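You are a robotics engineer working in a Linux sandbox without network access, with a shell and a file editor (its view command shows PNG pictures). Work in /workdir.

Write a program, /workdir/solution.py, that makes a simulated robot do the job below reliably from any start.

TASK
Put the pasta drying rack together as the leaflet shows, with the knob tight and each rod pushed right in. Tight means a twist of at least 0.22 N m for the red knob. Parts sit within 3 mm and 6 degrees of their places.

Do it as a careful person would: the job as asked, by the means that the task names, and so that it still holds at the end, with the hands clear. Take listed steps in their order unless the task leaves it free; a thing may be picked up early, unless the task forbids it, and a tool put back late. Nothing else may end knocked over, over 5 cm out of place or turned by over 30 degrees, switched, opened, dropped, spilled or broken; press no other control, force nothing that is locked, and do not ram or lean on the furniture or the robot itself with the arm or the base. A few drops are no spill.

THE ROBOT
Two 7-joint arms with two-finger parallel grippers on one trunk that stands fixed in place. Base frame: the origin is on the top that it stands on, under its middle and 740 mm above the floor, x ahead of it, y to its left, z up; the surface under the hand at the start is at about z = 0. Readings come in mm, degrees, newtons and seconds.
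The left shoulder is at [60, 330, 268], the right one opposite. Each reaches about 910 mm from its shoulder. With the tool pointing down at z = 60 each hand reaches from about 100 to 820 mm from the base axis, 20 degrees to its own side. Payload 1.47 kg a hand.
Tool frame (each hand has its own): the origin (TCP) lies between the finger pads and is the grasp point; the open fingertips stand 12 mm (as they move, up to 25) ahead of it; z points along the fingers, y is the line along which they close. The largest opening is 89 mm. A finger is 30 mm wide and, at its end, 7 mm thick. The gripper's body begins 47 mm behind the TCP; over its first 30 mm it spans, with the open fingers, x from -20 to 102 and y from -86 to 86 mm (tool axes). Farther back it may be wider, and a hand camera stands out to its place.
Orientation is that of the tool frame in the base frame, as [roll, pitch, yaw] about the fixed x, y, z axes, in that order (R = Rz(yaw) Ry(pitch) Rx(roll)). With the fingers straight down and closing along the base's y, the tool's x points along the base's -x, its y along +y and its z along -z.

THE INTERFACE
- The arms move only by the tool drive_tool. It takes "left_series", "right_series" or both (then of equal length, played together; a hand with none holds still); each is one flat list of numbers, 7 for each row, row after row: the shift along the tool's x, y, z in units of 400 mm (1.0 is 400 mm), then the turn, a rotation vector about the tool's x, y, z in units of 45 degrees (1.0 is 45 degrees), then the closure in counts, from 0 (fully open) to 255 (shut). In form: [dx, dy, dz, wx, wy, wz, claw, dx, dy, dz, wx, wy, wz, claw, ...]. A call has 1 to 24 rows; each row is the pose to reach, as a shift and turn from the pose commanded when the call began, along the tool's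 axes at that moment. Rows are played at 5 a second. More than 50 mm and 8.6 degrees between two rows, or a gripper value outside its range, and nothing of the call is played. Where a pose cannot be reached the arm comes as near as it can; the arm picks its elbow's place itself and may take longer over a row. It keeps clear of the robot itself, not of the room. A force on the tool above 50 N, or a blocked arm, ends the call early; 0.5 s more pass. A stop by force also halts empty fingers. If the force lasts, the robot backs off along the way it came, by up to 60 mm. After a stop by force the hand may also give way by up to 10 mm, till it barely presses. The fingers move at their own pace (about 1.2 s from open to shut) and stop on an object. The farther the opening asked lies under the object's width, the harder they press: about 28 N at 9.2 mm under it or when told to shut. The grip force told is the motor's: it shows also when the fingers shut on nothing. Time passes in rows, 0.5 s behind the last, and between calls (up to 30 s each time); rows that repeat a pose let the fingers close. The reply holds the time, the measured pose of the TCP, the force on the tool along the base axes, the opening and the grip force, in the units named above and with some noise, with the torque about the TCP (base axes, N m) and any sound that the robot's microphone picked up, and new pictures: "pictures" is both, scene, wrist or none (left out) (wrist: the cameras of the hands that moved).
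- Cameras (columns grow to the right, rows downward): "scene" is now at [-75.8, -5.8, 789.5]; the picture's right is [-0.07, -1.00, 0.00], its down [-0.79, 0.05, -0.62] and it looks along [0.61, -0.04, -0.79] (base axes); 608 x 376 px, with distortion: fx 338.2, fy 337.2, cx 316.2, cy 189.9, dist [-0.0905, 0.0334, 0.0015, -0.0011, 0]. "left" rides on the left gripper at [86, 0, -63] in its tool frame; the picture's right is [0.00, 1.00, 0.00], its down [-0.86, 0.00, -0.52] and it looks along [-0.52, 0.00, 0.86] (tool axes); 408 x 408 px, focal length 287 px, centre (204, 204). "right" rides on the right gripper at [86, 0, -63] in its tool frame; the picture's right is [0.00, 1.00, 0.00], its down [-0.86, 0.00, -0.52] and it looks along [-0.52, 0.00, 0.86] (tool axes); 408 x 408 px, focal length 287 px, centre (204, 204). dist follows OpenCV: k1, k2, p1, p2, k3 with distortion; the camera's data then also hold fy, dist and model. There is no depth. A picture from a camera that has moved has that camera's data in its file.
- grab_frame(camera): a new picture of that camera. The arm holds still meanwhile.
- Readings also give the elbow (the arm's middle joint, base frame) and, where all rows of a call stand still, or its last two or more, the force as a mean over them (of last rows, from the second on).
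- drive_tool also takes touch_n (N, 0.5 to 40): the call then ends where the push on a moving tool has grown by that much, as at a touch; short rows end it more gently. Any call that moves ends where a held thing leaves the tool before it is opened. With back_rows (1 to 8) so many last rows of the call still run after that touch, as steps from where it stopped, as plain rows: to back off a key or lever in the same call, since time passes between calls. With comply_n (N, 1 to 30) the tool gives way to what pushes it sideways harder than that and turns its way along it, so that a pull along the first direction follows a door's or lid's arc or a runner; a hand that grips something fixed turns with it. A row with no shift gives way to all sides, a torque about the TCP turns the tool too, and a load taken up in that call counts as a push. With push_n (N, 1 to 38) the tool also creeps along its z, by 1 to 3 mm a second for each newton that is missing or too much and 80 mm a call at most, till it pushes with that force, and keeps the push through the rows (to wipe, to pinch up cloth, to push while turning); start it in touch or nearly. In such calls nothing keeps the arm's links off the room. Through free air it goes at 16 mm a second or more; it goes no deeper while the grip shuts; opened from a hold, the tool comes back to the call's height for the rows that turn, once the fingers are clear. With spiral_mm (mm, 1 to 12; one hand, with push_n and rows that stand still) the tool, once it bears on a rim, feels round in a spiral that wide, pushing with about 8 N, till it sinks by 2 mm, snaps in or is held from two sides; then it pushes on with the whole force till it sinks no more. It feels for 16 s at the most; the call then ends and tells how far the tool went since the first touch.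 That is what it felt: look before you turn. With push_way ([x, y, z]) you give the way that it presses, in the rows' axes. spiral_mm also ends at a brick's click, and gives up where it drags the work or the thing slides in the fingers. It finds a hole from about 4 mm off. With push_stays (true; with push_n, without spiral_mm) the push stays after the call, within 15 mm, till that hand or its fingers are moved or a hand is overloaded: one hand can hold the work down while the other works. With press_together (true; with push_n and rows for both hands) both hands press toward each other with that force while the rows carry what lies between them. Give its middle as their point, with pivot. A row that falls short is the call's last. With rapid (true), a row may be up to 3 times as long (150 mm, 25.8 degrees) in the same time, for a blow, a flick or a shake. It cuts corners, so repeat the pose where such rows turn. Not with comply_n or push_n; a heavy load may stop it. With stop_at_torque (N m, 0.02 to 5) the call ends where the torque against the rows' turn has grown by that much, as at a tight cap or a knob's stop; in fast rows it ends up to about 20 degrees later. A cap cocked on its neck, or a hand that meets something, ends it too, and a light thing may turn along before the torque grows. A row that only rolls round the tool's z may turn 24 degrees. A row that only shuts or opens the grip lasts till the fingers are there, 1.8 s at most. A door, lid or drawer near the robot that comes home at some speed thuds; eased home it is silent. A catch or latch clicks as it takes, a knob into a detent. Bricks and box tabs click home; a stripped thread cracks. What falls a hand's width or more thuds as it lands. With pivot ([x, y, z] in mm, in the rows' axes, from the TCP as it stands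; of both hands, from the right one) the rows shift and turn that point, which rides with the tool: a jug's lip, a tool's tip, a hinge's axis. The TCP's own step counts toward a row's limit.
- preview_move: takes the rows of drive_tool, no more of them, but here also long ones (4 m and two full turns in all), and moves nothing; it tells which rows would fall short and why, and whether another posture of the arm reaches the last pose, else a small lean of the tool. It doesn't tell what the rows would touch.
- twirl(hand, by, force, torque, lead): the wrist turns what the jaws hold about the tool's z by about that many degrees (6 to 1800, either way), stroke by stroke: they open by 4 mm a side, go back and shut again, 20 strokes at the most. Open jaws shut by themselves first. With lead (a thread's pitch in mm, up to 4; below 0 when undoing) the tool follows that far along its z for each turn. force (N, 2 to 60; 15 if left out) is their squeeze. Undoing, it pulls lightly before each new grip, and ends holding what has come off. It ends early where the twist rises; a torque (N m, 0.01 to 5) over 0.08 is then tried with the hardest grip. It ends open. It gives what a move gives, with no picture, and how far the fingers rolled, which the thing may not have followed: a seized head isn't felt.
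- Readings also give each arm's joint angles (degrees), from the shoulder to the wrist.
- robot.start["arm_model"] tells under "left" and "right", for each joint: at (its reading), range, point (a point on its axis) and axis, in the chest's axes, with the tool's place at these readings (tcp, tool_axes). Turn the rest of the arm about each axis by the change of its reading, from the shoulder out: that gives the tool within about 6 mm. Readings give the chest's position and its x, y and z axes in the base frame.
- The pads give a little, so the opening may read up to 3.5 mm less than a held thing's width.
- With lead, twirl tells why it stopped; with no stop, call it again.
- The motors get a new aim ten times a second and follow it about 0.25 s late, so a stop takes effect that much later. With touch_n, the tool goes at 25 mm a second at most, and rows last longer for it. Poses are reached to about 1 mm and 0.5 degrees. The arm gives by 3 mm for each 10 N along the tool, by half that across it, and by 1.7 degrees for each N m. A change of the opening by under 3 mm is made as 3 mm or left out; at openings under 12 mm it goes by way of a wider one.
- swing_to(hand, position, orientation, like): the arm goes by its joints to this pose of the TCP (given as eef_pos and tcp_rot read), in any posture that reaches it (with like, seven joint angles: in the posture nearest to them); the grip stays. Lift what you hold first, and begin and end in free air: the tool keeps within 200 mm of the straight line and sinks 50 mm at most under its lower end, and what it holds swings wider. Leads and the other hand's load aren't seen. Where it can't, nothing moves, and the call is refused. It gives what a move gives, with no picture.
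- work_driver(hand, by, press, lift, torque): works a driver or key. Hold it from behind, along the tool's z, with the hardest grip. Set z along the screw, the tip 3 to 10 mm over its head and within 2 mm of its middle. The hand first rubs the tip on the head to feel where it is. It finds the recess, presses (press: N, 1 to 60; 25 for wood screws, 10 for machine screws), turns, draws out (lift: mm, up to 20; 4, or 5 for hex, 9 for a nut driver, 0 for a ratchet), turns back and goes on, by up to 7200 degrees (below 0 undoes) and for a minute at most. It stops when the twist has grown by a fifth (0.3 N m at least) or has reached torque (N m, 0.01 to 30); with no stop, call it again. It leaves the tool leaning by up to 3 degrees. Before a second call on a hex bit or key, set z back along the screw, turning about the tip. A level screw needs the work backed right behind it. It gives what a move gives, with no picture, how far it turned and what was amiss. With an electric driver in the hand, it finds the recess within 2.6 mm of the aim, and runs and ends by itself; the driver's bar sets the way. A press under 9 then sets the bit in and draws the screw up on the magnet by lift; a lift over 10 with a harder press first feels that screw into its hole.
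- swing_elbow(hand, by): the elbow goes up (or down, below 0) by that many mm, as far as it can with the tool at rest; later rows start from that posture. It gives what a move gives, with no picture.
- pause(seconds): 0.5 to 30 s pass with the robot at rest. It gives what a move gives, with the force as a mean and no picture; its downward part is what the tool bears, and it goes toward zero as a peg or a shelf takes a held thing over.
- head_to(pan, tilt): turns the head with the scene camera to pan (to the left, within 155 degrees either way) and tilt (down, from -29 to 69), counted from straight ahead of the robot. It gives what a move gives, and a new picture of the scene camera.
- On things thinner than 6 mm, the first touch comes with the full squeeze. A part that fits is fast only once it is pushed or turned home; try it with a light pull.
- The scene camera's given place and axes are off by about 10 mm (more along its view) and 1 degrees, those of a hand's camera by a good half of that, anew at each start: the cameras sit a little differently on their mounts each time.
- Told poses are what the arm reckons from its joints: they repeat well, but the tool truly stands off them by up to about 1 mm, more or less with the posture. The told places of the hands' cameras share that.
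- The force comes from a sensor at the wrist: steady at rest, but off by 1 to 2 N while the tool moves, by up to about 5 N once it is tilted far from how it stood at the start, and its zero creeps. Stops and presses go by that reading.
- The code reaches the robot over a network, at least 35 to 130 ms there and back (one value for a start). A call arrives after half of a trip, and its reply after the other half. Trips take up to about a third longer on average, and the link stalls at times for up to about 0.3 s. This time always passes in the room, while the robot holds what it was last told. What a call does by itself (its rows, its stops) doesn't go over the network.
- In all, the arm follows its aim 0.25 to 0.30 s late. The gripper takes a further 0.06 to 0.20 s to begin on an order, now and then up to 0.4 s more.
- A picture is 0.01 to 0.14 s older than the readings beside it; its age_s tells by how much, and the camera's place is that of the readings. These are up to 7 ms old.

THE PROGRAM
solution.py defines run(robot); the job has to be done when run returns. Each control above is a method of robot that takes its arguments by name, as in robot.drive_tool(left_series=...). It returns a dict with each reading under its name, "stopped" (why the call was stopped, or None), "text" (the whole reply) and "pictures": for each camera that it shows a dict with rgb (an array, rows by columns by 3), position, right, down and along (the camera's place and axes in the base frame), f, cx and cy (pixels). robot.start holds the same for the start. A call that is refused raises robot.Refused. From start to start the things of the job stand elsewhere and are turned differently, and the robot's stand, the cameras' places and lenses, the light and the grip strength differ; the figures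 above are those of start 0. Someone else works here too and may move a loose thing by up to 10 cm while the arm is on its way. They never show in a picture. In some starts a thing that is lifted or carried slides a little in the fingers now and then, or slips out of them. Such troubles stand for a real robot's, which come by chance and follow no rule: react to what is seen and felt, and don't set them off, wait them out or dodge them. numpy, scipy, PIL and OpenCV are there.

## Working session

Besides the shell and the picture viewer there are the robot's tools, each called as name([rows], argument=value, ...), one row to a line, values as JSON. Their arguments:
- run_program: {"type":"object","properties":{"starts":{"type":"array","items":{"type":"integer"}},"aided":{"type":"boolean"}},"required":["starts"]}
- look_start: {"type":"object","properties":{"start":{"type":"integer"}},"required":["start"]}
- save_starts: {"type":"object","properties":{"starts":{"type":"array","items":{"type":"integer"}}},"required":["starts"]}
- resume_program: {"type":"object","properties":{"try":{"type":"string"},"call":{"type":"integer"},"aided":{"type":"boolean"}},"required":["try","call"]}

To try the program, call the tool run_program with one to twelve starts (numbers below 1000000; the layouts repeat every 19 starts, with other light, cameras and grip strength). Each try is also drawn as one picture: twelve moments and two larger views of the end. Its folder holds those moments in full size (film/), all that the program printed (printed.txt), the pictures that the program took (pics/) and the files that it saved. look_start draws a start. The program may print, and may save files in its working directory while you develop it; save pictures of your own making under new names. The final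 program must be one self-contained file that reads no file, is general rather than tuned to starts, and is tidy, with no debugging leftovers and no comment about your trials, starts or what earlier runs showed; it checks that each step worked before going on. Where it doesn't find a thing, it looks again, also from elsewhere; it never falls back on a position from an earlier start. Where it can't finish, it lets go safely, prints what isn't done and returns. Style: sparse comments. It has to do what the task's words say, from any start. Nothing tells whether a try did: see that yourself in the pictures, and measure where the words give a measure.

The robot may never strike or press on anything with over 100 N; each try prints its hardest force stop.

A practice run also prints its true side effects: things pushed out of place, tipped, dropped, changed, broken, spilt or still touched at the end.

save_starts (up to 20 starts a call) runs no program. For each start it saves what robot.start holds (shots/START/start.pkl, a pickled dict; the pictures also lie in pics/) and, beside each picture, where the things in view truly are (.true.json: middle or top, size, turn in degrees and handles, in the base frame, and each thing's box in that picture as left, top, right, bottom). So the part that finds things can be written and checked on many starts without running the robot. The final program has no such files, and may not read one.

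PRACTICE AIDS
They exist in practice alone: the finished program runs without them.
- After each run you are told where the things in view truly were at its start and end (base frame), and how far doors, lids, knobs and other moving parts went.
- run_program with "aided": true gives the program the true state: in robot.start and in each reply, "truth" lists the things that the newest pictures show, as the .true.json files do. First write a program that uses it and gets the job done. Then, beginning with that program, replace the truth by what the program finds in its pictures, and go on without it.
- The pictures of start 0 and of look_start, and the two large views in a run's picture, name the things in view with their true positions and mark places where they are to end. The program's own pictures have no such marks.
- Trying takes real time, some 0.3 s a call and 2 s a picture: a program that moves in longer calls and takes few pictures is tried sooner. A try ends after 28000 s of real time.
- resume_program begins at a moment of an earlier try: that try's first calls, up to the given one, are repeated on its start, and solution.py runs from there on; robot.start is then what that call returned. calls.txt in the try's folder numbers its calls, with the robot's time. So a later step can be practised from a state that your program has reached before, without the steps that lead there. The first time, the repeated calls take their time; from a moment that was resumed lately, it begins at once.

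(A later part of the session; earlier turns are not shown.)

```bash
cd /workdir; cat src/j_build.py; cat src/z_run.py
```

```text
# ---------------------------------------------------------------- the leaflet's steps

# Heights over the seat: where the part is clear of the rack, where its hole or tenon engages, where it is let go
# and up to where it counts as on. The play is how far it may sit off its seat.
Fit = namedtuple('Fit', 'part base seat clear entry drop proud play')
LOOSE, CLAMPED = (0.35, 0.35, 0.3, 0.2, 0.2, 2.5), (0.15, 0.15, 0.15, 0.05, 0.05, 0.5)
STACK = [
    Fit('arched foot', 'notched foot', turn(EZ, 90), 12, 12, 0, 2.5, (0.5, 0.5, 0.2, 0.1, 0.1, 1)),
    Fit('post', 'arched foot', shift(z=1), 23, 23, 0, 2.5, (0.4, 0.4, 0.3, 0.4, 0.4, 1.5)),
    Fit('pale hub', 'post', shift(z=160), 107.5, 91.3, 12, 2.5, LOOSE),
    Fit('collar', 'post', shift(z=198), 69.5, 53.3, 2, 2.5, LOOSE),
    Fit('dark hub', 'post', shift(z=214), 53.5, 37.3, 0, 2.5, LOOSE),
    Fit('washer', 'post', shift(z=252), 15.5, 15.5, 3.5, 2.5, LOOSE),
    Fit('knob', 'post', shift(z=254.5), 13, 13, 5, 9.5, (0.3, 0.3, 4, 0.5, 0.5, 3))]
# Where the rods belong, opposite ones in turn.
BORES = [(hub, turn(EZ, first + 90 * k) @ shift(HUB_R - BORE_DEPTH + ROD_HALF, 0, BORE_Z) @ turn(EY, 90))
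         for hub, first in FIRST_BORE.items() for k in (0, 2, 1, 3)]
# A rod has play in its bore: it droops, and may stand askew or proud.
PIVOT = shift(z=-65)
DROOP = PIVOT @ turn(EY, 2.1) @ inv(PIVOT)
NEAR_BORE, IN_BORE = (1.5, 1.5, 3, 2.5, 1, 0.01), (0.4, 0.3, 3, 1.0, 0.5, 0.01)
TWIST, PROUD, ASKEW = 0.3, 2.0, 0.7


def off_seat(rod):
    """How far a rod's middle stands from its seat: down, sideways and out."""
    return (inv(rod.seat) @ rod.place)[:3, 3]


class Builder(Handler):
    """Puts the rack together."""

    def __init__(self, robot):
        super().__init__(robot)
        self.done, self.filled = set(), {}

    def either_arm(self, part):
        return [(arm, part) for arm in self.arms.values()]

    def choose_site(self):
        """Where on the table the crossed feet have most room, near the middle of both arms' reach."""
        foot = self.parts['notched foot']
        things = [b for b in self.bodies if b is not foot and b not in self.trays]
        points = np.concatenate([apply(b.T, b.shape.skin) for b in things])
        tree = cKDTree(points[points[:, 2] < 60, :2])
        rim = np.array([(x, y, 0) for x in np.linspace(-110, 110, 9) for y in (-22, 0, 22)])
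        rim = np.r_[rim, apply(turn(EZ, 90), rim)]
        centres = apply(self.leaflet.T, [(x, y, 0) for x in range(160, 280, 6) for y in range(-240, 240, 3)]) * [1, 1, 0]
        best = []
        for yaw in range(0, 90, 3):
            points = centres[:, None] + apply(turn(EZ, yaw), rim)
            free = tree.query(points[..., :2], distance_upper_bound=60)[0] - 15
            for tray in self.trays:
                free = np.minimum(free, (np.abs(apply(inv(tray.T), points)[..., :2]) - TRAY_HALF).max(-1))
            cost = 8 * np.exp(-free.min(1) / 6) + np.linalg.norm(centres - (475, 30, 0), axis=1) / 60
            best.append((cost.min(), upright(*centres[cost.argmin()], yaw)))
        note('site', min(best, key=lambda b: b[0])[1][:2, 3], heading(min(best, key=lambda b: b[0])[1][:3, 0]), min(b[0] for b in best))  #DEV
        return min(best, key=lambda b: b[0])[1]

    def set_foot(self):
        foot, site = self.parts['notched foot'], self.choose_site()
        places = [site @ spin for spin in spins(4)]
        arm = self.take(self.either_arm(foot), places, 45 * EZ)
        self.put_down(arm, places)
        foot.T = upright(*foot.T[:2, 3], 0, heading(foot.T[:3, 0]))
        score = locate([self.look(arm.hand)], foot, (2, 2, 0.5, 0.05, 0.05, 2), self.bodies, tries=600)
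        note(f' foot {score:.2f}', foot.T[:3, 3])  #DEV
        if score < 0.5:
            raise self.lose(foot)
        foot.seat, foot.play = np.eye(4), (1.5, 1.5, 0.3, 0.05, 0.05, 1)

    def sits(self, step):
        part = self.parts[step.part]
        off = inv(self.parts[step.base].T @ step.seat) @ part.T
        return not part.hand and np.hypot(*off[:2, 3]) < 2.5 and abs(off[2, 3]) < step.proud and lean(off) < 4

    def lower_on(self, step):
        """Sets a part on its base from above."""
        part, base = self.parts[step.part], self.parts[step.base]
        seats = [step.seat @ twin for twin in part.twins]
        arm = self.take(self.either_arm(part), [shift(z=step.drop) @ base.T @ s for s in seats], (step.clear + 40 - step.drop) * EZ)
        k, track = self.bring(arm, [base.T @ s for s in seats], (step.clear + 40, step.clear + 6, step.drop))

        def lifted(height):
            return shift(z=height) @ base.T @ seats[k] @ turn(EZ, twist)

        def height():
            return (part.at(self.tools) - lifted(0))[2, 3]

        def sinks():
            for _ in range(3):
                arm.slide((step.drop - 1.5 - height()) * EZ, 2.5, touch_n=4)
                note(' down', bool(self.state['stopped']), gap(part.at(self.tools), lifted(0)), arm.force)  #DEV
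                if height() < step.drop + 5.5:
                    return True
            if height() < step.entry - 20:
                return True
            arm.slide((step.clear + 6 - height()) * EZ, 5)
            return False

        self.watch(arm.other, apply(base.T @ step.seat, (0, 0, step.entry + 5)), track)
        for twist in (0, 2.5, -2.5):
            self.line_up(arm, lambda: lifted(step.clear + 6))
            if self.feel_in(arm, lifted(step.entry), (0, 0, 0), min(6, step.entry - step.drop - 4.5), 0.6, 3, 6) and sinks():
                break
        else:
            raise Failed(f'the {part.name} does not go on')
        arm.let_go()
        if step.part != 'knob':
            part.T = lifted(0)
        if self.measure(self.both(arm), {part: (1, 1, 3, 2, 2, 3)})[part].share < 0.36:
            raise self.lose(part)

    def fit_part(self, number):
        step = STACK[number]
        part, base = self.parts[step.part], self.parts[step.base]
        part.aim = base, step.seat, step.clear
        if not self.sits(step):
            self.lower_on(step)
        note(' off', gap(inv(base.T @ step.seat) @ part.T, np.eye(4)))  #DEV
        if not self.sits(step):
            raise self.lose(part)
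        part.mount(base, min((step.seat @ twin for twin in part.twins), key=lambda s: apart(base.T @ s, part.T)[1]))
        part.play = step.play

    def tighten(self):
        """One hand holds the pale hub while the other screws the knob down."""
        knob, post = self.parts['knob'], self.parts['post']
        arm = min(self.arms.values(), key=lambda a: a.distance(knob) + 100 * (a.hand == 'left'))

        def tools():
            return [post.T @ shift(z=knob.place[2, 3]) @ pinch((0, 0, 20), yaw, 0, 9, 34, 46).T for yaw in range(0, 360, 20)]

        arm.open_to(56)
        options = arm.postures([[T @ shift(z=-HOVER), T] for T in tools()], np.zeros(18), arm.room(skip=self.rack, other=[]), 5, 0.3)
        options.sort(key=lambda option: option[0] + abs(option[2][0][6]) / 40)
        k, _, helps = self.team_up(arm, options, SIDE_HOLDS, [g.cost for g in SIDE_HOLDS], [self.parts['pale hub']], range(0, 360, 30))
        self.take_hold(arm.other, helps, SIDE_HOLDS, self.look(arm.hand))
        self.measure(self.both(arm))
        if arm.drive(tools()[k], 5, touch_n=4):
            arm.let_go()
            raise Failed('the knob could not be gripped')
        arm.settle(tools()[k], EZ)
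        arm.open_to(46)
        for _ in range(8):
            stopped = self.call('twirl', hand=arm.hand, by=900, force=15, torque=TWIST, lead=1.0)['stopped'] or ''
            note(' twirl', stopped, self.state.get('fingers rolled'), f'{(arm.T - tools()[k])[2, 3]:.1f}', arm.width, arm.force)  #DEV
            if 'rose to the torque' in stopped:
                break
        arm.let_go()
        views, knob.place = self.both(arm), knob.seat
        locate(views, knob, knob.play, self.bodies)
        self.measure(views)
        note(' knob', gap(knob.place, knob.seat))  #DEV
        arm.other.let_go(-HOVER * arm.other.T[:3, 2])
        if 'rose to the torque' not in stopped or (knob.place - knob.seat)[2, 3] > 3:
            raise Failed('the knob does not get tight')
        knob.play = LOOSE

    def fix_stack(self):
        """Measures how the hubs ended up turned. The tight knob now keeps all that is on the post in place."""
        views = self.find_rack()
        for name in FIRST_BORE:
            locate(views, self.parts[name], (0.3, 0.3, 0.3, 0.2, 0.2, 4), self.bodies, [(0.5, 0.1)] * len(views), 300)
            note(f' {name}', gap(self.parts[name].place, self.parts[name].seat))  #DEV
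        self.measure(views)
        for part in self.rack[2:]:
            part.seat = part.place
        for part in self.rack[3:]:
            part.play = CLAMPED

    def rod_choices(self):
        """The arm that is nearer to the rods leaves the other those it can reach. Either may take one that has fallen."""
        loose = [rod for rod in self.rods if rod.seat is None]
        far = max(self.arms.values(), key=lambda a: a.distance(loose[0]))
        loose.sort(key=far.distance)
        fallen = [choice for rod in loose if rod.origin is not None for choice in self.either_arm(rod)]
        return list(dict.fromkeys([(far, loose[0]), (far.other, loose[-1]), *fallen]))

    def insert(self, hub, bore):
        """One hand holds the rack by its top while the other slides a rod into the bore."""
        post, seats, out = self.parts['post'], [bore @ spin for spin in spins(12)], (hub.T @ bore)[:3, 2]
        arm = self.take(self.rod_choices(), [hub.T @ s for s in seats], 55 * out)
        rod, aide, mouth = arm.load, arm.other, apply(hub.T @ bore, (0, 0, -50))
        rod.aim = hub, bore @ DROOP, BORE_DEPTH - 6
        tools = [hub.T @ s @ inv(rod.T) for s in seats]
        routes = [[shift(*55 * out) @ T, shift(*28 * out) @ T, T, T @ shift(z=-50)] for T in tools]
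        options = arm.postures(routes, [1.5 * (1 + T[2, 2]) for T in tools], arm.room(gripper_balls(24, 10), other=[]), 5, 0.3)
        if not options:
            self.put_down(arm, [rod.origin])
            raise self.lose(rod)
        costs = [g.cost for g in TOP_HOLDS] + 2 * np.log(self.blurs(aide, [post.T @ g.T for g in TOP_HOLDS], options[0][2], mouth, out))
        k, track, helps = self.team_up(arm, options, TOP_HOLDS, costs, [*self.rack, *self.filled.values(), rod])
        self.watch(aide, mouth, track, out, [post.T @ TOP_HOLDS[helps[0][1]].T])
        views = self.both(arm)
        self.see_load(arm, views)
        self.measure(views, {rod: IN_HAND})
        self.take_hold(aide, helps, TOP_HOLDS, views[1])

        def drawn(length):
            return hub.T @ seats[k] @ shift(z=length)

        def proud():
            return (inv(drawn(0)) @ rod.at(self.tools))[2, 3]

        def sinks():
            for push in (4, 8, 12):
                stopped = arm.slide(-(max(proud(), 0) + 9) * out, 1.4, touch_n=push)
                felt = proud()  #DEV
                self.measure(self.both(arm), {rod: IN_HAND})
                note(f' in {bool(stopped)} felt {felt:.1f}', apply(inv(drawn(0)) @ rod.at(self.tools), (0, 0, -ROD_HALF)) + ROD_HALF * EZ, arm.force)  #DEV
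                if stopped and proud() < 2:
                    return True
            if proud() < BORE_DEPTH / 3:
                return True
            arm.slide((BORE_DEPTH + 10 - proud()) * out, 5)
            return False

        for _ in range(3):
            self.line_up(arm, lambda: drawn(BORE_DEPTH + 7), views[1:])
            if self.feel_in(arm, drawn(BORE_DEPTH), (0, 0, -ROD_HALF), 12, 1.3, 6, 3) and sinks():
                break
        else:
            raise Failed('a rod does not go in')
        place = bore @ DROOP @ shift(z=max(proud(), 0))
        arm.drive(hub.T @ bore @ DROOP @ inv(hub.T @ bore) @ arm.T, 1.5, touch_n=3)
        note(' drooped', bool(self.state['stopped']), arm.force)  #DEV
        arm.let_go()
        rod.T = hub.T @ place
        score = locate(self.both(arm), rod, (2, 2, 1.5, 1, 1, 1.5), self.bodies, [(1, 0.15)] * 2, 600)
        note(f' rod {score:.2f}')  #DEV
        aide.let_go()
        if score < 0.4:
            raise self.lose(rod)
        return rod

    def fit_rod(self, number):
        hub, bore = self.parts[BORES[number][0]], BORES[number][1]
        tips = {rod: apply(inv(hub.T @ bore) @ rod.T, (0, 0, -ROD_HALF)) + ROD_HALF * EZ for rod in self.rods if not rod.hand}
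        rod = next((r for r, tip in tips.items() if np.hypot(*tip[:2]) < 4 and abs(tip[2]) < BORE_DEPTH - 4), None) or self.insert(hub, bore)
        rod.mount(hub, bore @ DROOP, PIVOT)
        note(' sits', gap(inv(bore) @ rod.place, np.eye(4)))  #DEV
        self.filled[number] = rod

    def pressing(self, rod):
        """The way out along a rod, the slant of the push, and tool poses with the edge of the shut fingers at its end.

        Pushed straight, a drooping rod wedges; so the push also carries its end towards the bore's axis."""
        bore, end = rod.base.T @ rod.seat @ inv(DROOP), apply(rod.T, ROD_HALF * EZ)
        out = unit(bore[:3, 2] * [1, 1, 0])
        slant = out + np.cross(out, np.cross(end - bore[:3, 3], out)) / 12
        poses = [shift(*end) @ turn(out, roll) @ grip(15 * out, heading(out) + side, 0, 14, 0, 0).T
                 for side in (0, 180) for roll in (0, 25, -25)]
        return out, slant, poses

    def press_home(self, pair):
        """Both hands push two opposite rods to the bottom of their bores at once."""
        arms, ends, outs, ways = list(self.arms.values()), {}, {}, {}

        def options(arm, rod, other):
            out, slant, poses = self.pressing(rod)
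            routes = [[shift(*(12 * out + 45 * EZ)) @ T, shift(*8 * slant) @ T, shift(*-10 * slant) @ T] for T in poses]
            return arm.postures(routes, [0, 1, 1] * 2, arm.room(gripper_balls(0), [rod], other), 5, 0.3)

        def cost(rods):
            return sum(min((option[0] for option in options(arm, rod, [])), default=99) for arm, rod in zip(arms, rods))

        for arm, rod, other in zip(arms, min(pair, pair[::-1], key=cost), ([], None)):
            outs[arm], slant, poses = self.pressing(rod)
            ways[arm] = -(18 + off_seat(rod)[2]) * slant
            arm.open_to(0)
            choices = options(arm, rod, other)
            if other is not None:
                arm.make_room(choices)
            ends[arm] = shift(*8 * slant) @ poses[arm.follow(choices)[1]]
        if any(arm.drive(ends[arm], 5, touch_n=4) for arm in arms):
            raise Failed('the way to the end of a rod is blocked')
        stopped = self.slide_both(ways, 1.4, touch_n=6)
        span = sum(apply(arm.T, (0, 0, finger_tip(0) - 14)) @ outs[arm] for arm in arms)
        note(f' pressed {bool(stopped)} span {span:.1f}', [a.force for a in arms])  #DEV
        pressed(self, pair, outs)  #DEV
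        self.slide_both({arm: 12 * out for arm, out in outs.items()}, 3)
        self.slide_both({arm: 45 * EZ for arm in arms}, 15)
        for arm in arms:
            arm.open_to(OPEN)
        if not stopped or span > 2 * (HUB_R - BORE_DEPTH + 2 * ROD_HALF + 15) + 5:
            raise Failed('two rods do not go right in')

    def straighten(self, rod, views):
        """Closes two fingers round the rod's end, just short of a grip, which swings it into the middle of its play."""
        def tools():
            return [rod.base.T @ rod.seat @ g.T for g in FORKS]

        routes, fork = [[T @ shift(z=-45), T] for T in tools()], FORKS[0]
        plans = [(arm, arm.postures(routes, [g.cost for g in FORKS], arm.room(gripper_balls(fork.opening), [rod], []), 5, 0.3))
                 for arm in self.arms.values()]
        arm, options = min(plans, key=lambda plan: plan[1][0][0] if plan[1] else np.inf)
        arm.make_room(options)
        arm.open_to(fork.opening)
        k = arm.follow(options)[1]
        self.measure([self.look(arm.hand), *views], dict.fromkeys(self.rods, IN_BORE))
        note(f' straighten {rod.name} {arm.hand} {k}', off_seat(rod))  #DEV
        if not arm.drive(tools()[k], 5, touch_n=3):
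            arm.settle(tools()[k], -arm.T[:3, 2])
            arm.open_to(fork.width)
        note('  fork', self.state['stopped'], arm.width, arm.force)  #DEV
        arm.let_go()

    def see_rods(self):
        """Measures the rack and its rods. One that is gone from its bore has to be put in again. Returns the views from above."""
        views, spot = self.find_rack(), apply(self.rack[0].T, (0, 0, 200))
        for arm in self.arms.values():
            views += self.look_at(arm, spot, 290, around(self.ahead - arm.chain.side * 80), (12, 22, 32))
        self.measure(views)
        for number, rod in self.filled.items():
            if locate(views, rod, NEAR_BORE, self.bodies, [(0.5, 0.1)] * len(views), 1000) < 0.4:
                rod.place, rod.base, rod.seat = rod.T, None, None
                self.done.remove((self.fit_rod, number))
                del self.filled[number]
                raise self.lose(rod)
        self.measure(views, dict.fromkeys(self.rods, IN_BORE))
        note(' final proud', np.array([off_seat(rod)[2] for rod in self.filled.values()]), 'askew', np.array([off_seat(rod)[1] for rod in self.filled.values()]))  #DEV
        true_rods(self, views)  #DEV
        return views[-2:]

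    def inspect(self):
        views = self.see_rods()
        for k in range(0, len(BORES), 2):
            pair = self.filled[k], self.filled[k + 1]
            if max(off_seat(rod)[2] for rod in pair) > PROUD:
                self.press_home(pair)
                views = self.see_rods()
        askew = [rod for rod in self.rods if abs(off_seat(rod)[1]) > ASKEW]
        for rod in askew:
            self.straighten(rod, views)
        if askew:
            self.see_rods()

    def pending(self):
        """The steps that are not done, in the leaflet's order: name, and method with arguments."""
        steps = [('finding the parts', (self.survey,)), ('placing the notched foot', (self.set_foot,))]
        steps += [(f'fitting the {step.part}', (self.fit_part, k)) for k, step in enumerate(STACK)]
        steps += [('tightening the knob', (self.tighten,)), ('finding the bores', (self.fix_stack,))]
        steps += [(f'putting in rod {k + 1}', (self.fit_rod, k)) for k in range(len(BORES))]
        steps.append(('making sure that all rods are right in', (self.inspect,)))
        return [step for step in steps if step[1] not in self.done]

    def build(self):
        """Does the steps in turn. After a mishap it looks round and tries again, a little differently."""
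        mishaps, troubled = Counter(), False
        while self.pending():
            name, step = self.pending()[0]
            self.dither = 1.5 * mishaps[name]
            begin(self, name)  #DEV
            try:
                if (self.survey,) in self.done and (troubled or not set(self.parts.values()) <= set(self.bodies)):
                    self.recover()
                troubled = False
                step[0](*step[1:])
                self.done.add(step)
            except (Failed, self.robot.Refused):
                mishap_note(self)  #DEV
                mishaps[name] += 1
                troubled = True
                if mishaps[name] > 6:
                    raise

    def clear_away(self):
        """Sets down what is still held and takes both hands away from the rack."""
        troubles, self.dither = (Failed, self.robot.Refused), 0.0
        for arm in self.arms.values():
            with suppress(*troubles):
                if not arm.load and arm.claw == 255:
                    arm.let_go()
        for arm in self.arms.values():
            with suppress(*troubles):
                if arm.load:
                    self.put_down(arm, [arm.load.origin])
            with suppress(*troubles):
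                if arm.load:
                    arm.slide(-arm.T[2, 3] * EZ, 5, touch_n=3)
                    arm.let_go()
            with suppress(*troubles):
                arm.park()
def run(robot):
    job = Builder(robot)
    job = dev_job(job)  #DEV
    try:
        job.build()
        print('The rack is together, with the knob tight and all eight rods pushed in.')
    except (Failed, robot.Refused) as reason:
        print(f'Stopped, because {reason}. Not done: {", ".join(name for name, _ in job.pending())}.')
    finally:
        job.clear_away()
```

```bash
cd /workdir; cat src/e_arm.py; cat dev/rec.py; cat dev/m6.py; cat dev/build.py
```

```text
# ---------------------------------------------------------------- the arms

OPEN = 88.8
HAND_CAMERA = shift(86.2, 0, -63.5) @ turn(EY, -31.2) @ turn(EZ, 90)
HAND_LENS = {'f': 287.0, 'cx': 204, 'cy': 204, 'rgb': np.empty((408, 408, 0))}


def gripper_balls(width, closing_to=None):
    """Balls (x, y, z, radius) in the tool frame. The fingertips advance as they close."""
    tip, balls = finger_tip(width if closing_to is None else closing_to), []
    for k in (1, -1):
        balls += [(x, k * (width / 2 + 3.5), tip - z, 4.5) for x in (-11, -4, 4, 11) for z in (4.5, 12)]
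        balls += [(x, k * (width / 2 + 7), tip - z, 8) for x in (-7.5, 7.5) for z in (21, 33)]
        balls += [(0, k * (width / 2 + 14), tip - 52, 17)]
    balls += [(0, k * (width / 2 + 20), -68, 22) for k in (1, -1)] + [(0, y, -69, 22) for y in (-18, 0, 18)]
    return np.array(balls + [(0, -14, -108, 42), (0, 14, -108, 42), (0, 0, -145, 42), (86, 0, -74, 24), (64, 0, -104, 18)])


class Arm:
    def __init__(self, cell, hand):
        self.cell, self.hand = cell, hand
        self.chain = Chain(cell.state, hand)
        self.claw, self.trail = 0, []

    def read(self, name):
        return np.array(self.cell.state[f'{self.hand}_{name}'], float)

    @property
    def T(self):
        return pose(Rotation.from_euler('xyz', self.read('tcp_rot'), degrees=True).as_matrix(), self.read('eef_pos'))

    @property
    def q(self):
        return self.read('joint angles')

    @property
    def width(self):
        return float(self.read('width'))

    @property
    def force(self):
        return self.read('contact_force')

    @property
    def other(self):
        return self.cell.arms[HANDS[self.hand == 'left']]

    @property
    def load(self):
        return next((b for b in self.cell.bodies if b.hand == self.hand), None)

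    def distance(self, body):
        return np.linalg.norm(body.T[:3, 3] - self.chain.shoulder)

    # -------- room to move

    def balls(self, q, tool=None):
        """Centres (posture, ball, xyz) and radii of the arm and of the balls that its tool carries."""
        L = self.chain.links(q)
        links = L[:, self.chain.balls[:, 0].astype(int)]
        arm = np.einsum('nkij,kj->nki', links[..., :3, :3], self.chain.balls[:, 1:4]) + links[..., :3, 3]
        tool = gripper_balls(self.width) if tool is None else tool
        T = L[:, 6] @ self.chain.tool
        hand = tool[:, :3] @ T[:, :3, :3].transpose(0, 2, 1) + T[:, None, :3, 3]
        return np.concatenate([arm, hand], 1), np.r_[self.chain.balls[:, 4], tool[:, 3]]

    def laden(self):
        """The balls of the gripper and of what it holds."""
        tool = gripper_balls(self.width)
        if self.load is None:
            return tool
        points = apply(self.load.T, self.load.shape.skin)
        points = points[np.unique(np.round(points / 9), axis=0, return_index=True)[1]]
        return np.r_[tool, np.c_[points, np.full(len(points), 2.0)]]

    def room(self, tool=None, skip=(), other=None, floor=0.0):
        """A function that gives each posture's least distance from the things, the table and the other arm.

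        The other arm counts in the postures `other`; by default, as it stands."""
        tools, tool = self.cell.tools, self.laden() if tool is None else tool
        things = [b for b in self.cell.bodies if b.hand != self.hand and b not in skip and not (b.hand and other is not None)]
        tree = cKDTree(np.concatenate([apply(b.at(tools), b.shape.skin) for b in things] + [FIXTURES]))
        far = np.array([[0, 0, 1e4, 0]])
        for q in [self.other.q] if other is None else other:
            centres, radii = self.other.balls(q, None if self.other.load in skip else self.other.laden())
            far = np.r_[far, np.c_[centres[0], radii]]

        def clearance(q):
            centres, radii = self.balls(q, tool)
            radii[:len(self.chain.balls)] += 10
            free = np.minimum(tree.query(centres, distance_upper_bound=120)[0], centres[..., 2] - floor) - radii
            robot = np.array([(cdist(c, far[:, :3]) - far[:, 3]).min(1) for c in centres]) - radii
            return np.minimum(np.minimum(free, robot - 12).min(1), 50)
        return clearance

    def seeds(self, T):
        chain = self.chain
        aim = -chain.side * heading(T[:3, 3] - 200 * T[:3, 2] - chain.shoulder)
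        shapes = [(0, 15, 0), (70, -25, -60), (120, -45, -95), (-25, 35, 30), (25, 30, -35)]
        if self.cell.dither:
            shapes += [(a, -60 if abs(a) > 90 else 30, -a) for a in self.cell.rng.uniform(-175, 175, 8)]
        return np.array([self.q] + [(aim + a, b, c, 105, 0, 70, 0) for a, b, c in shapes])

    def postures(self, routes, costs, clearance, margin=8.0, travel=1.0):
        """For routes (lists of tool poses) the postures that follow them: (cost, route number, postures), best first."""
        routes = np.array(routes)
        q = np.concatenate([self.seeds(route[0]) for route in routes])
        number = np.repeat(np.arange(len(routes)), len(q) // len(routes))
        q = self.chain.solve(routes[number, 0], q, 14, True)[0]
        track, free = np.zeros((len(q), 0, 7)), np.full(len(q), 50.0)
        for k in range(routes.shape[1]):
            q, good = self.chain.solve(routes[number, k], q, 14)
            good &= self.chain.slack(q) > 7
            if good.any():
                free[good] = np.minimum(free[good], clearance(q[good]))
            good &= free > margin
            track = np.concatenate([track, q[:, None]], 1)[good]
            q, number, free = q[good], number[good], free[good]
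            if not good.any():
                return []
        strain = self.chain.strain(track.reshape(-1, 7)).reshape(len(q), -1).max(1)
        costs = costs + self.cell.rng.uniform(0, self.cell.dither, len(routes))
        cost = costs[number] + strain + 6 / (free - margin + 3)
        wrist = routes[number, 0] @ [0, 0, -200, 1]
        cost += np.maximum(80 - self.chain.side * wrist[:, 1], 0) / 60
        cost += travel * np.linalg.norm((track[:, 0] - self.q) * JOINT_WEIGHT, axis=1) / 150
        return [(cost[k], number[k], track[k]) for k in np.argsort(cost)]

    def path(self, goal, clearance, effort):
        """Postures that lead to the goal by straight swings of the joints, or None. Grows a tree from each end."""
        ends = np.array([self.q, goal])
        end_room = clearance(ends)

        def advance(a, b):
            centres = self.balls(np.linspace(a, b, 5))[0]
            q = np.linspace(a, b, int(np.linalg.norm(np.diff(centres, axis=0), axis=2).sum(0).max() / 10) + 3)
            away = np.linalg.norm((q[:, None] - ends) * JOINT_WEIGHT, axis=2)
            need = np.minimum((end_room - 1.5 + 0.5 * away).min(1), 22)
            for k in range(0, len(q), 16):
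                blocked = clearance(q[k:k + 16]) < need[k:k + 16]
                if blocked.any():
                    return q[max(k + blocked.argmax() - 3, 0)]
            return b

        rng, hints = np.random.default_rng(effort), [goal]
        for back, up in ((0, 80), (0, 160), (100, 40), (80, 240)):
            for q, T in zip(ends, self.chain.tcp(ends)):
                raised, good = self.chain.solve(shift(*(back * unit((self.chain.shoulder - T[:3, 3]) * [1, 1, 0]) + up * EZ)) @ T, q)
                hints += list(raised[good])
        hints += self.trail[:-9:-1]
        trees = [[[ends[0]]], [[ends[1]]]]
        for n in range(effort):
            tips = np.array([way[-1] for tree in trees for way in tree])
            target = hints[n // 2] if n < 2 * len(hints) else tips[rng.integers(len(tips))] + rng.normal(size=7) * rng.uniform(5, 40)
            target = np.clip(target, self.chain.low + 5, self.chain.high - 5)
            for tree in trees[::(-1) ** n]:
                way = min(tree, key=lambda w: np.linalg.norm((w[-1] - target) * JOINT_WEIGHT))
                target = advance(way[-1], target)
                tree.append(way + [target])
            if np.array_equal(trees[0][-1][-1], trees[1][-1][-1]):
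                way, short = trees[0][-1] + trees[1][-1][::-1], []
                while len(way) > 1:
                    way = way[next(k for k in range(len(way) - 1, 0, -1) if k == 1 or np.array_equal(advance(way[0], way[k]), way[k])):]
                    short.append(way[0])
                return short
        return None

    # -------- moving

    def check_hold(self):
        part = self.load
        if part and abs(self.width - part.held_width + 1.5) > 4:
            part.T, part.hand = part.at(self.cell.tools), None
            raise self.cell.lose(part)

    def act(self, name, **arguments):
        """Makes a move. Returns why it stopped short, if it did."""
        stopped = self.cell.call(name, **arguments)['stopped']
        self.check_hold()
        return stopped

    def swing(self, goal):
        """One straight swing of the joints, halved where the tool would stray too far for a single call."""
        places = self.chain.tcp(np.linspace(self.q, goal, 9))[:, :3, 3]
        stray = np.linalg.norm(places - np.linspace(places[0], places[-1], 9), axis=1).max()
        if stray > 130 or places[:, 2].min() < min(places[0, 2], places[-1, 2]) - 30:
            self.swing((self.q + goal) / 2)
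            return self.swing(goal)
        self.trail.append(self.q)
        T = self.chain.tcp(goal)[0]
        angles = Rotation.from_matrix(T[:3, :3]).as_euler('xyz', degrees=True)
        stopped = self.act('swing_to', hand=self.hand, position=T[:3, 3].tolist(), orientation=angles.tolist(), like=goal.tolist())
        if stopped:
            raise Failed(f'the {self.hand} arm was stopped: {stopped}')

    def back_off(self):
        """Draws the tool straight out of a narrow place, by the way that leaves it most room."""
        clearance, T = self.room(floor=TRAY_Z), self.T
        now = clearance(self.q[None])[0]
        if now > 22:
            return
        ways = [unit(EZ * up - T[:3, 2] * back) * length for length in (40, 80, 120) for up, back in ((1, 0), (1, 1), (0, 1))]
        q, good = self.chain.solve(np.array([shift(*(s * way)) @ T for way in ways for s in np.linspace(0.1, 1, 10)]), np.tile(self.q, (90, 1)))
        free = np.where(good, clearance(q), -99).reshape(len(ways), -1)
        worth = np.minimum(free[:, -1], 26) + 4 * np.minimum(free.min(1) - now + 1, 0) - np.linalg.norm(ways, axis=1) / 100
        if worth.max() > now:
            self.drive(shift(*ways[worth.argmax()]) @ T, 15)

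    def edge_towards(self, goal):
        """Where a swing is refused: drives the tool a third of that way, as far as the arm stays clear."""
        clearance = self.room(floor=TRAY_Z)
        need = min(clearance(self.q[None])[0] - 1.5, 22)
        for T in self.chain.tcp(np.linspace(self.q, goal, 19)[1:7]):
            q, good = self.chain.solve(T, self.q)
            if not good[0] or self.chain.slack(q)[0] < 7 or clearance(q)[0] < need or self.drive(T):
                break

    def follow(self, options):
        """Swings to the start of the best option that there is a way to. Returns that option."""
        if options:
            self.back_off()
        for option, effort in [(option, 70) for option in options[:4]] + [(option, 700) for option in options[:9:4]]:
            way = self.path(option[2][0], self.room(floor=TRAY_Z), effort)
            if way is not None:
                try:
                    for q in way:
                        self.swing(q)
                    return option
                except self.cell.robot.Refused:
                    self.edge_towards(q)
        raise Failed(f'the {self.hand} arm finds no way')

    def go(self, poses, costs, margin=20.0, other=None):
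        """Swings to the best of these tool poses."""
        return self.follow(self.postures([[T] for T in poses], costs, self.room(other=other), margin))

    def park(self):
        places = [self.chain.shoulder + (x, self.chain.side * y, z) for x, y, z in ((340, 90, 130), (380, 0, 200), (300, 170, 100))]
        if min(np.linalg.norm(self.T[:3, 3] - p) for p in places) > 20:
            poses = [from_above(*p, yaw) for p in places for yaw in range(0, 360, 45)]
            self.go(poses, np.arange(len(poses)) // 8)

    def make_room(self, options, tool=None):
        """Parks the other arm if it stands near the best option's postures."""
        if options and self.room(tool, self.cell.bodies, floor=-100)(options[0][2]).min() < 30:
            self.other.park()

    def row(self, goal):
        d = gap(inv(self.T) @ goal, np.eye(4))
        return np.r_[d[:3] / 400, d[3:] / 45]

    def series(self, rows):
        return {f'{self.hand}_series': [float(v) for row in rows for v in (*row, self.claw)]}

    def play(self, rows, **options):
        return self.act('drive_tool', **self.series(rows), **options)

    def drive(self, goal, step=25.0, turn_step=7.0, **options):
        """Moves the tool straight to the goal."""
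        for _ in range(12):
            distance, angle = apart(goal, self.T)
            n = int(max(distance / step, angle / turn_step)) + 1
            stopped = self.play(np.linspace(0, self.row(goal), n + 1)[1:25], **options)
            if stopped or n <= 24:
                return stopped
        return 'it does not get there'

    def slide(self, way, step=25.0, **options):
        return self.drive(shift(*way) @ self.T, step, **options)

    def settle(self, goal, back, point=(0, 0, 0), within=0.3):
        """Brings a point of the tool exactly to its place at the goal.

        The arm ignores steps under a millimetre, so each try comes in afresh from the side `back`."""
        if apart(goal, self.T)[0] > 15 or apart(goal, self.T)[1] > 4:
            self.drive(goal, 12, 4)
        for _ in range(5):
            miss = apply(goal, point) - apply(self.T, point)
            if np.linalg.norm(np.cross(miss, back)) < within and abs(miss @ back) < 1 and apart(goal, self.T)[1] < 0.6:
                break
            self.play([self.row(shift(*3 * back) @ goal), self.row(goal)])

    def open_to(self, width):
        self.claw = int(round(np.clip(255 * (1 - width / OPEN), 0, 255)))
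        self.play(np.zeros((2, 6)))

    def let_go(self, way=None):
        """Opens the fingers a little and draws them away, by default straight back."""
        part = self.load
        if part:
            part.T, part.hand = part.at(self.cell.tools), None
        self.open_to(self.width + 14)
        self.slide(-50 * self.T[:3, 2] if way is None else way, 10, touch_n=8)


JOINT_WEIGHT = np.array([1.0, 1.3, 0.8, 1.0, 0.6, 0.6, 0.35])
# In plan: the head's mast, and a fence before the wall and the sideboard at the table's right end.
FENCE = [(x, y) for x in (-60, 0, 60) for y in (-50, 50)] + [
    p for ends in (((-300, -430), (-70, -430)), ((-30, -470), (-30, -690)), ((-30, -690), (420, -690))) for p in np.linspace(*ends, 14)]
FIXTURES = np.array([(x, y, z) for x, y in FENCE for z in range(0, 900, 30)], float)


class Cell:
    """The robot, its last readings and what is known of the things. Dither varies the arms' choices on a retry."""

    def __init__(self, robot):
        self.robot, self.state, self.bodies = robot, dict(robot.start), []
        self.arms = {hand: Arm(self, hand) for hand in HANDS}
        self.mounts = {hand: HAND_CAMERA for hand in HANDS}
        self.rng, self.dither = np.random.default_rng(0), 0.0

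    def call(self, name, **arguments):
        reply = getattr(self.robot, name)(**arguments)
        self.state.update(reply)
        return reply

    @property
    def tools(self):
        return {hand: arm.T for hand, arm in self.arms.items()}

    def lose(self, part):
        """Notes that the part has to be looked for, and gives the exception that says so."""
        self.bodies.remove(part)
        return Failed(f'the {part.name} is not where it should be')

    def slide_both(self, ways, step, **options):
        """Shifts both tools at once (arm: way)."""
        n = min(int(max(np.linalg.norm(way) for way in ways.values()) / step) + 1, 24)
        for arm, way in ways.items():
            options.update(arm.series(np.linspace(0, arm.row(shift(*way) @ arm.T), n + 1)[1:]))
        return self.call('drive_tool', **options)['stopped']

    def screens(self, hand, tools, links=True):
        """What of the robot may hide things from this hand's camera: fingers, and balls for the rest."""
        balls = []
        for arm in self.arms.values():
            if arm.hand != hand:
                gripper = gripper_balls(arm.width)
                centres, radii = arm.balls(arm.q, gripper[:0])
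                balls += list(np.c_[centres[0], radii]) * links
                balls += [ball for ball in np.c_[apply(tools[arm.hand], gripper[:, :3]), gripper[:, 3]] if ball[3] > 17.5]
        return [(finger_shape(arm.width), tools[arm.hand]) for arm in self.arms.values()], balls

    def view(self, picture, hand=None):
        if hand:
            camera = self.tools[hand] @ self.mounts[hand]
        else:
            axes = Rotation.from_matrix(np.column_stack([picture[k] for k in ('right', 'down', 'along')]))
            camera = pose(axes.as_matrix(), picture['position'])
        return View(picture, camera, hand, self.tools, *self.screens(hand, self.tools))

    def look(self, camera):
        picture = self.call('grab_frame', camera=camera)['pictures'][camera]
        return self.view(picture, camera if camera in HANDS else None)


def gaze(target, distance, azimuth, tilt, roll=0.0):
    """The tool pose whose camera looks at the target, heading along azimuth and tilted up from straight down."""
    camera = shift(*target) @ turn(EZ, azimuth) @ turn(EY, 180 - tilt) @ turn(EZ, 90 + roll) @ shift(z=-distance)
    return camera @ inv(HAND_CAMERA)


def from_above(x, y, z, yaw):
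    """The tool pointing down, its camera looking towards the heading yaw."""
    return upright(x, y, z, yaw) @ turn(EY, 180)



# ---- development recorder
import pickle as _pk, time as _time, base64 as _b64, zlib as _zl
np.set_printoptions(precision=2, suppress=True, linewidth=200)
def note(*a): print(f'[{_calls[0]} v{_count[0]}]', *a, file=open('notes.txt', 'a'))
_view = Cell.view
_count = [0]; _calls = [0]; _last = [None]
def _rec_view(self, picture, hand=None):
    v = _view(self, picture, hand)
    v.truth = self.state.get('truth', []); v.number = _count[0]; _count[0] += 1
    _pk.dump(dict(picture=picture, hand=hand, state={k: x for k, x in self.state.items() if k not in ('pictures', 'text')}, mounts=dict(self.mounts),
                  bodies=[(b.name, b.T, b.hand) for b in self.bodies]), open(f'v{v.number:03d}.pkl', 'wb'))
    return v
Cell.view = _rec_view
_call = Cell.call
def _rec_call(self, name, **k):
    _calls[0] += 1
    try: r = _call(self, name, **k)
    except self.robot.Refused as e:
        _calls[0] -= 1; _count.append(0)
        note('REFUSED', name, str(e)[:200])
        _pk.dump(dict(name=name, args=k, state={a: x for a, x in self.state.items() if a not in ('pictures', 'text', 'truth')}), open(f'ref_{len(_count) - 1:02d}.pkl', 'wb'))
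        raise
    for line in r['text'].splitlines():
        if 'sound' in line or 'heard' in line or (line.startswith('stopped') and 'as much as was asked' not in line): note('   !', name, line[:200])
    if name == 'swing_to': _pk.dump(dict(args=k, before=_last[0]), open('swings.pkl', 'ab'))
    _last[0] = {a: x for a, x in self.state.items() if a not in ('pictures', 'text', 'truth', 'arm_model')}
    open('log.txt', 'a').write(f"{_calls[0]} {name} {({a: b for a, b in k.items() if 'series' not in a})} v{_count[0]}\n{r['text']}\n")
    return r
Cell.call = _rec_call
_PROPS = {'leaflet': leaflet_shape, 'tray': tray_shape, 'rails': lambda: props_shape((-42, 42), 4.5, 145, 29),
          'cradle': lambda: props_shape((50, 133), 6, 21, 38), 'pedestal': lambda: props_shape((0,), 6, 6, 18)}
def _plain(x): return isinstance(x, (int, float, str, bool, np.ndarray, type(None))) or isinstance(x, (list, tuple)) and not hasattr(x, '_fields') and all(map(_plain, x))
def checkpoint(job, name):
    d = dict(calls=_calls[0], mounts=job.mounts, claws={h: a.claw for h, a in job.arms.items()},
             state={k: x for k, x in job.state.items() if k not in ('pictures', 'text', 'truth')},
             bodies=[(b.name, {k: x for k, x in vars(b).items() if _plain(x) and k not in ('rests', 'twins', 'grasps', 'flips')} | {'base': b.base and b.base.name}) for b in job.bodies],
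             steps=[(s[0].__name__, *s[1:]) for s in job.done], filled={k: r.name for k, r in job.filled.items()})
    _pk.dump(d, open(f'cp_{name}.pkl', 'wb'))
def restore(cls, robot, d):
    class R:
        start = {**d['state'], **robot.start}
        def __getattr__(s, k): return getattr(robot, k)
    job = cls(R()); job.mounts = d['mounts']; _calls[0] = d['calls']
    for h, a in job.arms.items(): a.claw = d['claws'][h]
    old = {}
    for name, v in d['bodies']:
        b = job.parts.get(name) or (job.leaflet if name == 'leaflet' else Body(name, _PROPS[name]()))
        vars(b).update(v); job.bodies.append(b); b.base = job.parts.get(b.base)
        if 'T' in v: old[b] = vars(b).pop('T')
        if name == 'tray': job.trays.append(b)
    for b, T in old.items(): b.place = T if b.base is None else inv(old[b.base]) @ T
    if 'steps' in d:
        job.done = {(getattr(job, s[0]), *s[1:]) for s in d['steps']}; job.filled = {k: job.parts[n] for k, n in d['filled'].items()}
    else:
        job.done = {s for _, s in [p for p in job.pending() if 'pushing' not in p[0]][:d['extra'].get('done', 1)]}
        job.filled = {k: r for k, (h, B) in enumerate(BORES) for r in job.rods if r.base is job.parts[h] and np.allclose(r.seat, B @ DROOP)}
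    return job
_N = {'post': 'rack post', 'collar': 'red collar', 'washer': 'brass washer', 'knob': 'red knob'}
def truth_of(job, name):
    return [t for t in job.state.get('truth', []) if t['name'] == ('drying rod' if name.startswith('rod') else _N.get(name, name))]
def guarded(job, f):
    try: f()
    except Exception:
        checkpoint(job, 'crash'); raise

class _Enough(BaseException): pass
_t0 = _time.time()
def dev_job(job): return job if CP is None else restore(Builder, job.robot, CP)
def begin(job, name):
    n = len(job.done)
    note('==', n, name, f"t={job.state['t']:.0f} real={_time.time() - _t0:.0f} cpu={_time.process_time():.0f} rss={__import__('resource').getrusage(0).ru_maxrss >> 10}")
    if not job.dither: checkpoint(job, f'{n:02d}')
    if n >= LAST:
        job.clear_away = lambda: None
        raise _Enough
def mishap_note(job):
    import traceback, sys
    e = sys.exc_info()[1]
    note('MISHAP', repr(e), '|', job.state.get('stopped'), '|', ' < '.join(f.name for f in traceback.extract_tb(e.__traceback__)[::-1]))
    checkpoint(job, f'm{_calls[0]}')
_run = run
def run(robot):
    try: _run(robot)
    except _Enough: pass
    except Exception:
        import traceback
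        note(traceback.format_exc()); raise

# drop test: lets go of a carried part at a random moment
_act = Arm.act; _drop = {}
def _drop_act(self, name, **k):
    part = self.load
    if DROP and part:
        rng = _drop.setdefault('rng', np.random.default_rng(int(abs(self.cell.robot.start['left_eef_pos'][0]) * 1000) + int(_t0)))
        if part.name not in _drop: _drop[part.name] = int(rng.integers(2, 8)) if rng.uniform() < DROP * (0.7 if 'foot' in part.name else 1) else -1
        _drop[part.name] -= 1
        if _drop[part.name] == 0:
            note('DROPPING', part.name, 'from', part.at(self.cell.tools)[:3, 3])
            for claw in (int(255 * max(1 - (self.width + 12) / OPEN, 0)), 255):
                self.cell.call('drive_tool', **{f'{self.hand}_series': [0, 0, 0, 0, 0, 0, claw] * 2})
            self.check_hold()
    return _act(self, name, **k)
Arm.act = _drop_act

def pressed(job, pair, outs): pass
def true_rods(job, views):
    T = [t for v in views for t in getattr(v, 'truth', [])]; out = []
    for rod in job.filled.values():
        h = [t for t in T if t['name'] == rod.base.name]; c = [t for t in T if t['name'] == 'drying rod' and np.linalg.norm(t['centre'] - rod.T[:3, 3]) < 15]
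        if not (h and c): out.append([np.nan] * 3); continue
        v = np.subtract(c[-1]['centre'], h[-1]['centre']); a = np.radians(wrap(heading(v) - h[-1]['yaw'] - FIRST_BORE[rod.base.name], 90)); r = np.hypot(*v[:2])
        out.append([r * np.cos(a) - 89, r * np.sin(a), v[2] + 6])
    if T: note('  true proud', np.array(out)[:, 0], 'askew', np.array(out)[:, 1], 'z', np.array(out)[:, 2], 'yaw err', np.array([wrap(heading(job.parts[n].T[:3, 0]) - t['yaw'], 90) for n in FIRST_BORE for t in [t for t in T if t['name'] == n][-1:]]))

_restore = restore
def restore(cls, robot, d):
    job = _restore(cls, robot, d)
    for k, rod in job.filled.items(): rod.mount(rod.base, BORES[k][1] @ DROOP, PIVOT)
    return job
"""build.py main.py [checkpoint.pkl] -> solution.py ; build.py final"""
import sys, glob, base64, zlib, pickle
src = '\n\n'.join(open(f).read().rstrip('\n') + '\n' for f in sorted(glob.glob('/workdir/src/[a-z]_*.py')))
if sys.argv[1] == 'final':
    out = ''.join(l for l in src.splitlines(True) if not l.rstrip().endswith('#DEV'))
else:
    out = src + open('/workdir/dev/rec.py').read()
    if len(sys.argv) > 2:
        raw = open(sys.argv[2], 'rb').read(); print('resume at call', pickle.loads(raw)['calls'])
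        out += f"CP = _pk.loads(_zl.decompress(_b64.b64decode({base64.b64encode(zlib.compress(raw))!r})))\n"
    else: out += 'CP = None\n'
    import os
    out += f"DROP = {os.environ.get('DROP', 0)}\nLAST = {os.environ.get('LAST', 99)}\n" + (open(sys.argv[1]).read() if sys.argv[1] != 'dev' else '')
compile(out, 'solution.py', 'exec')
open('/workdir/solution.py', 'w').write(out)
```

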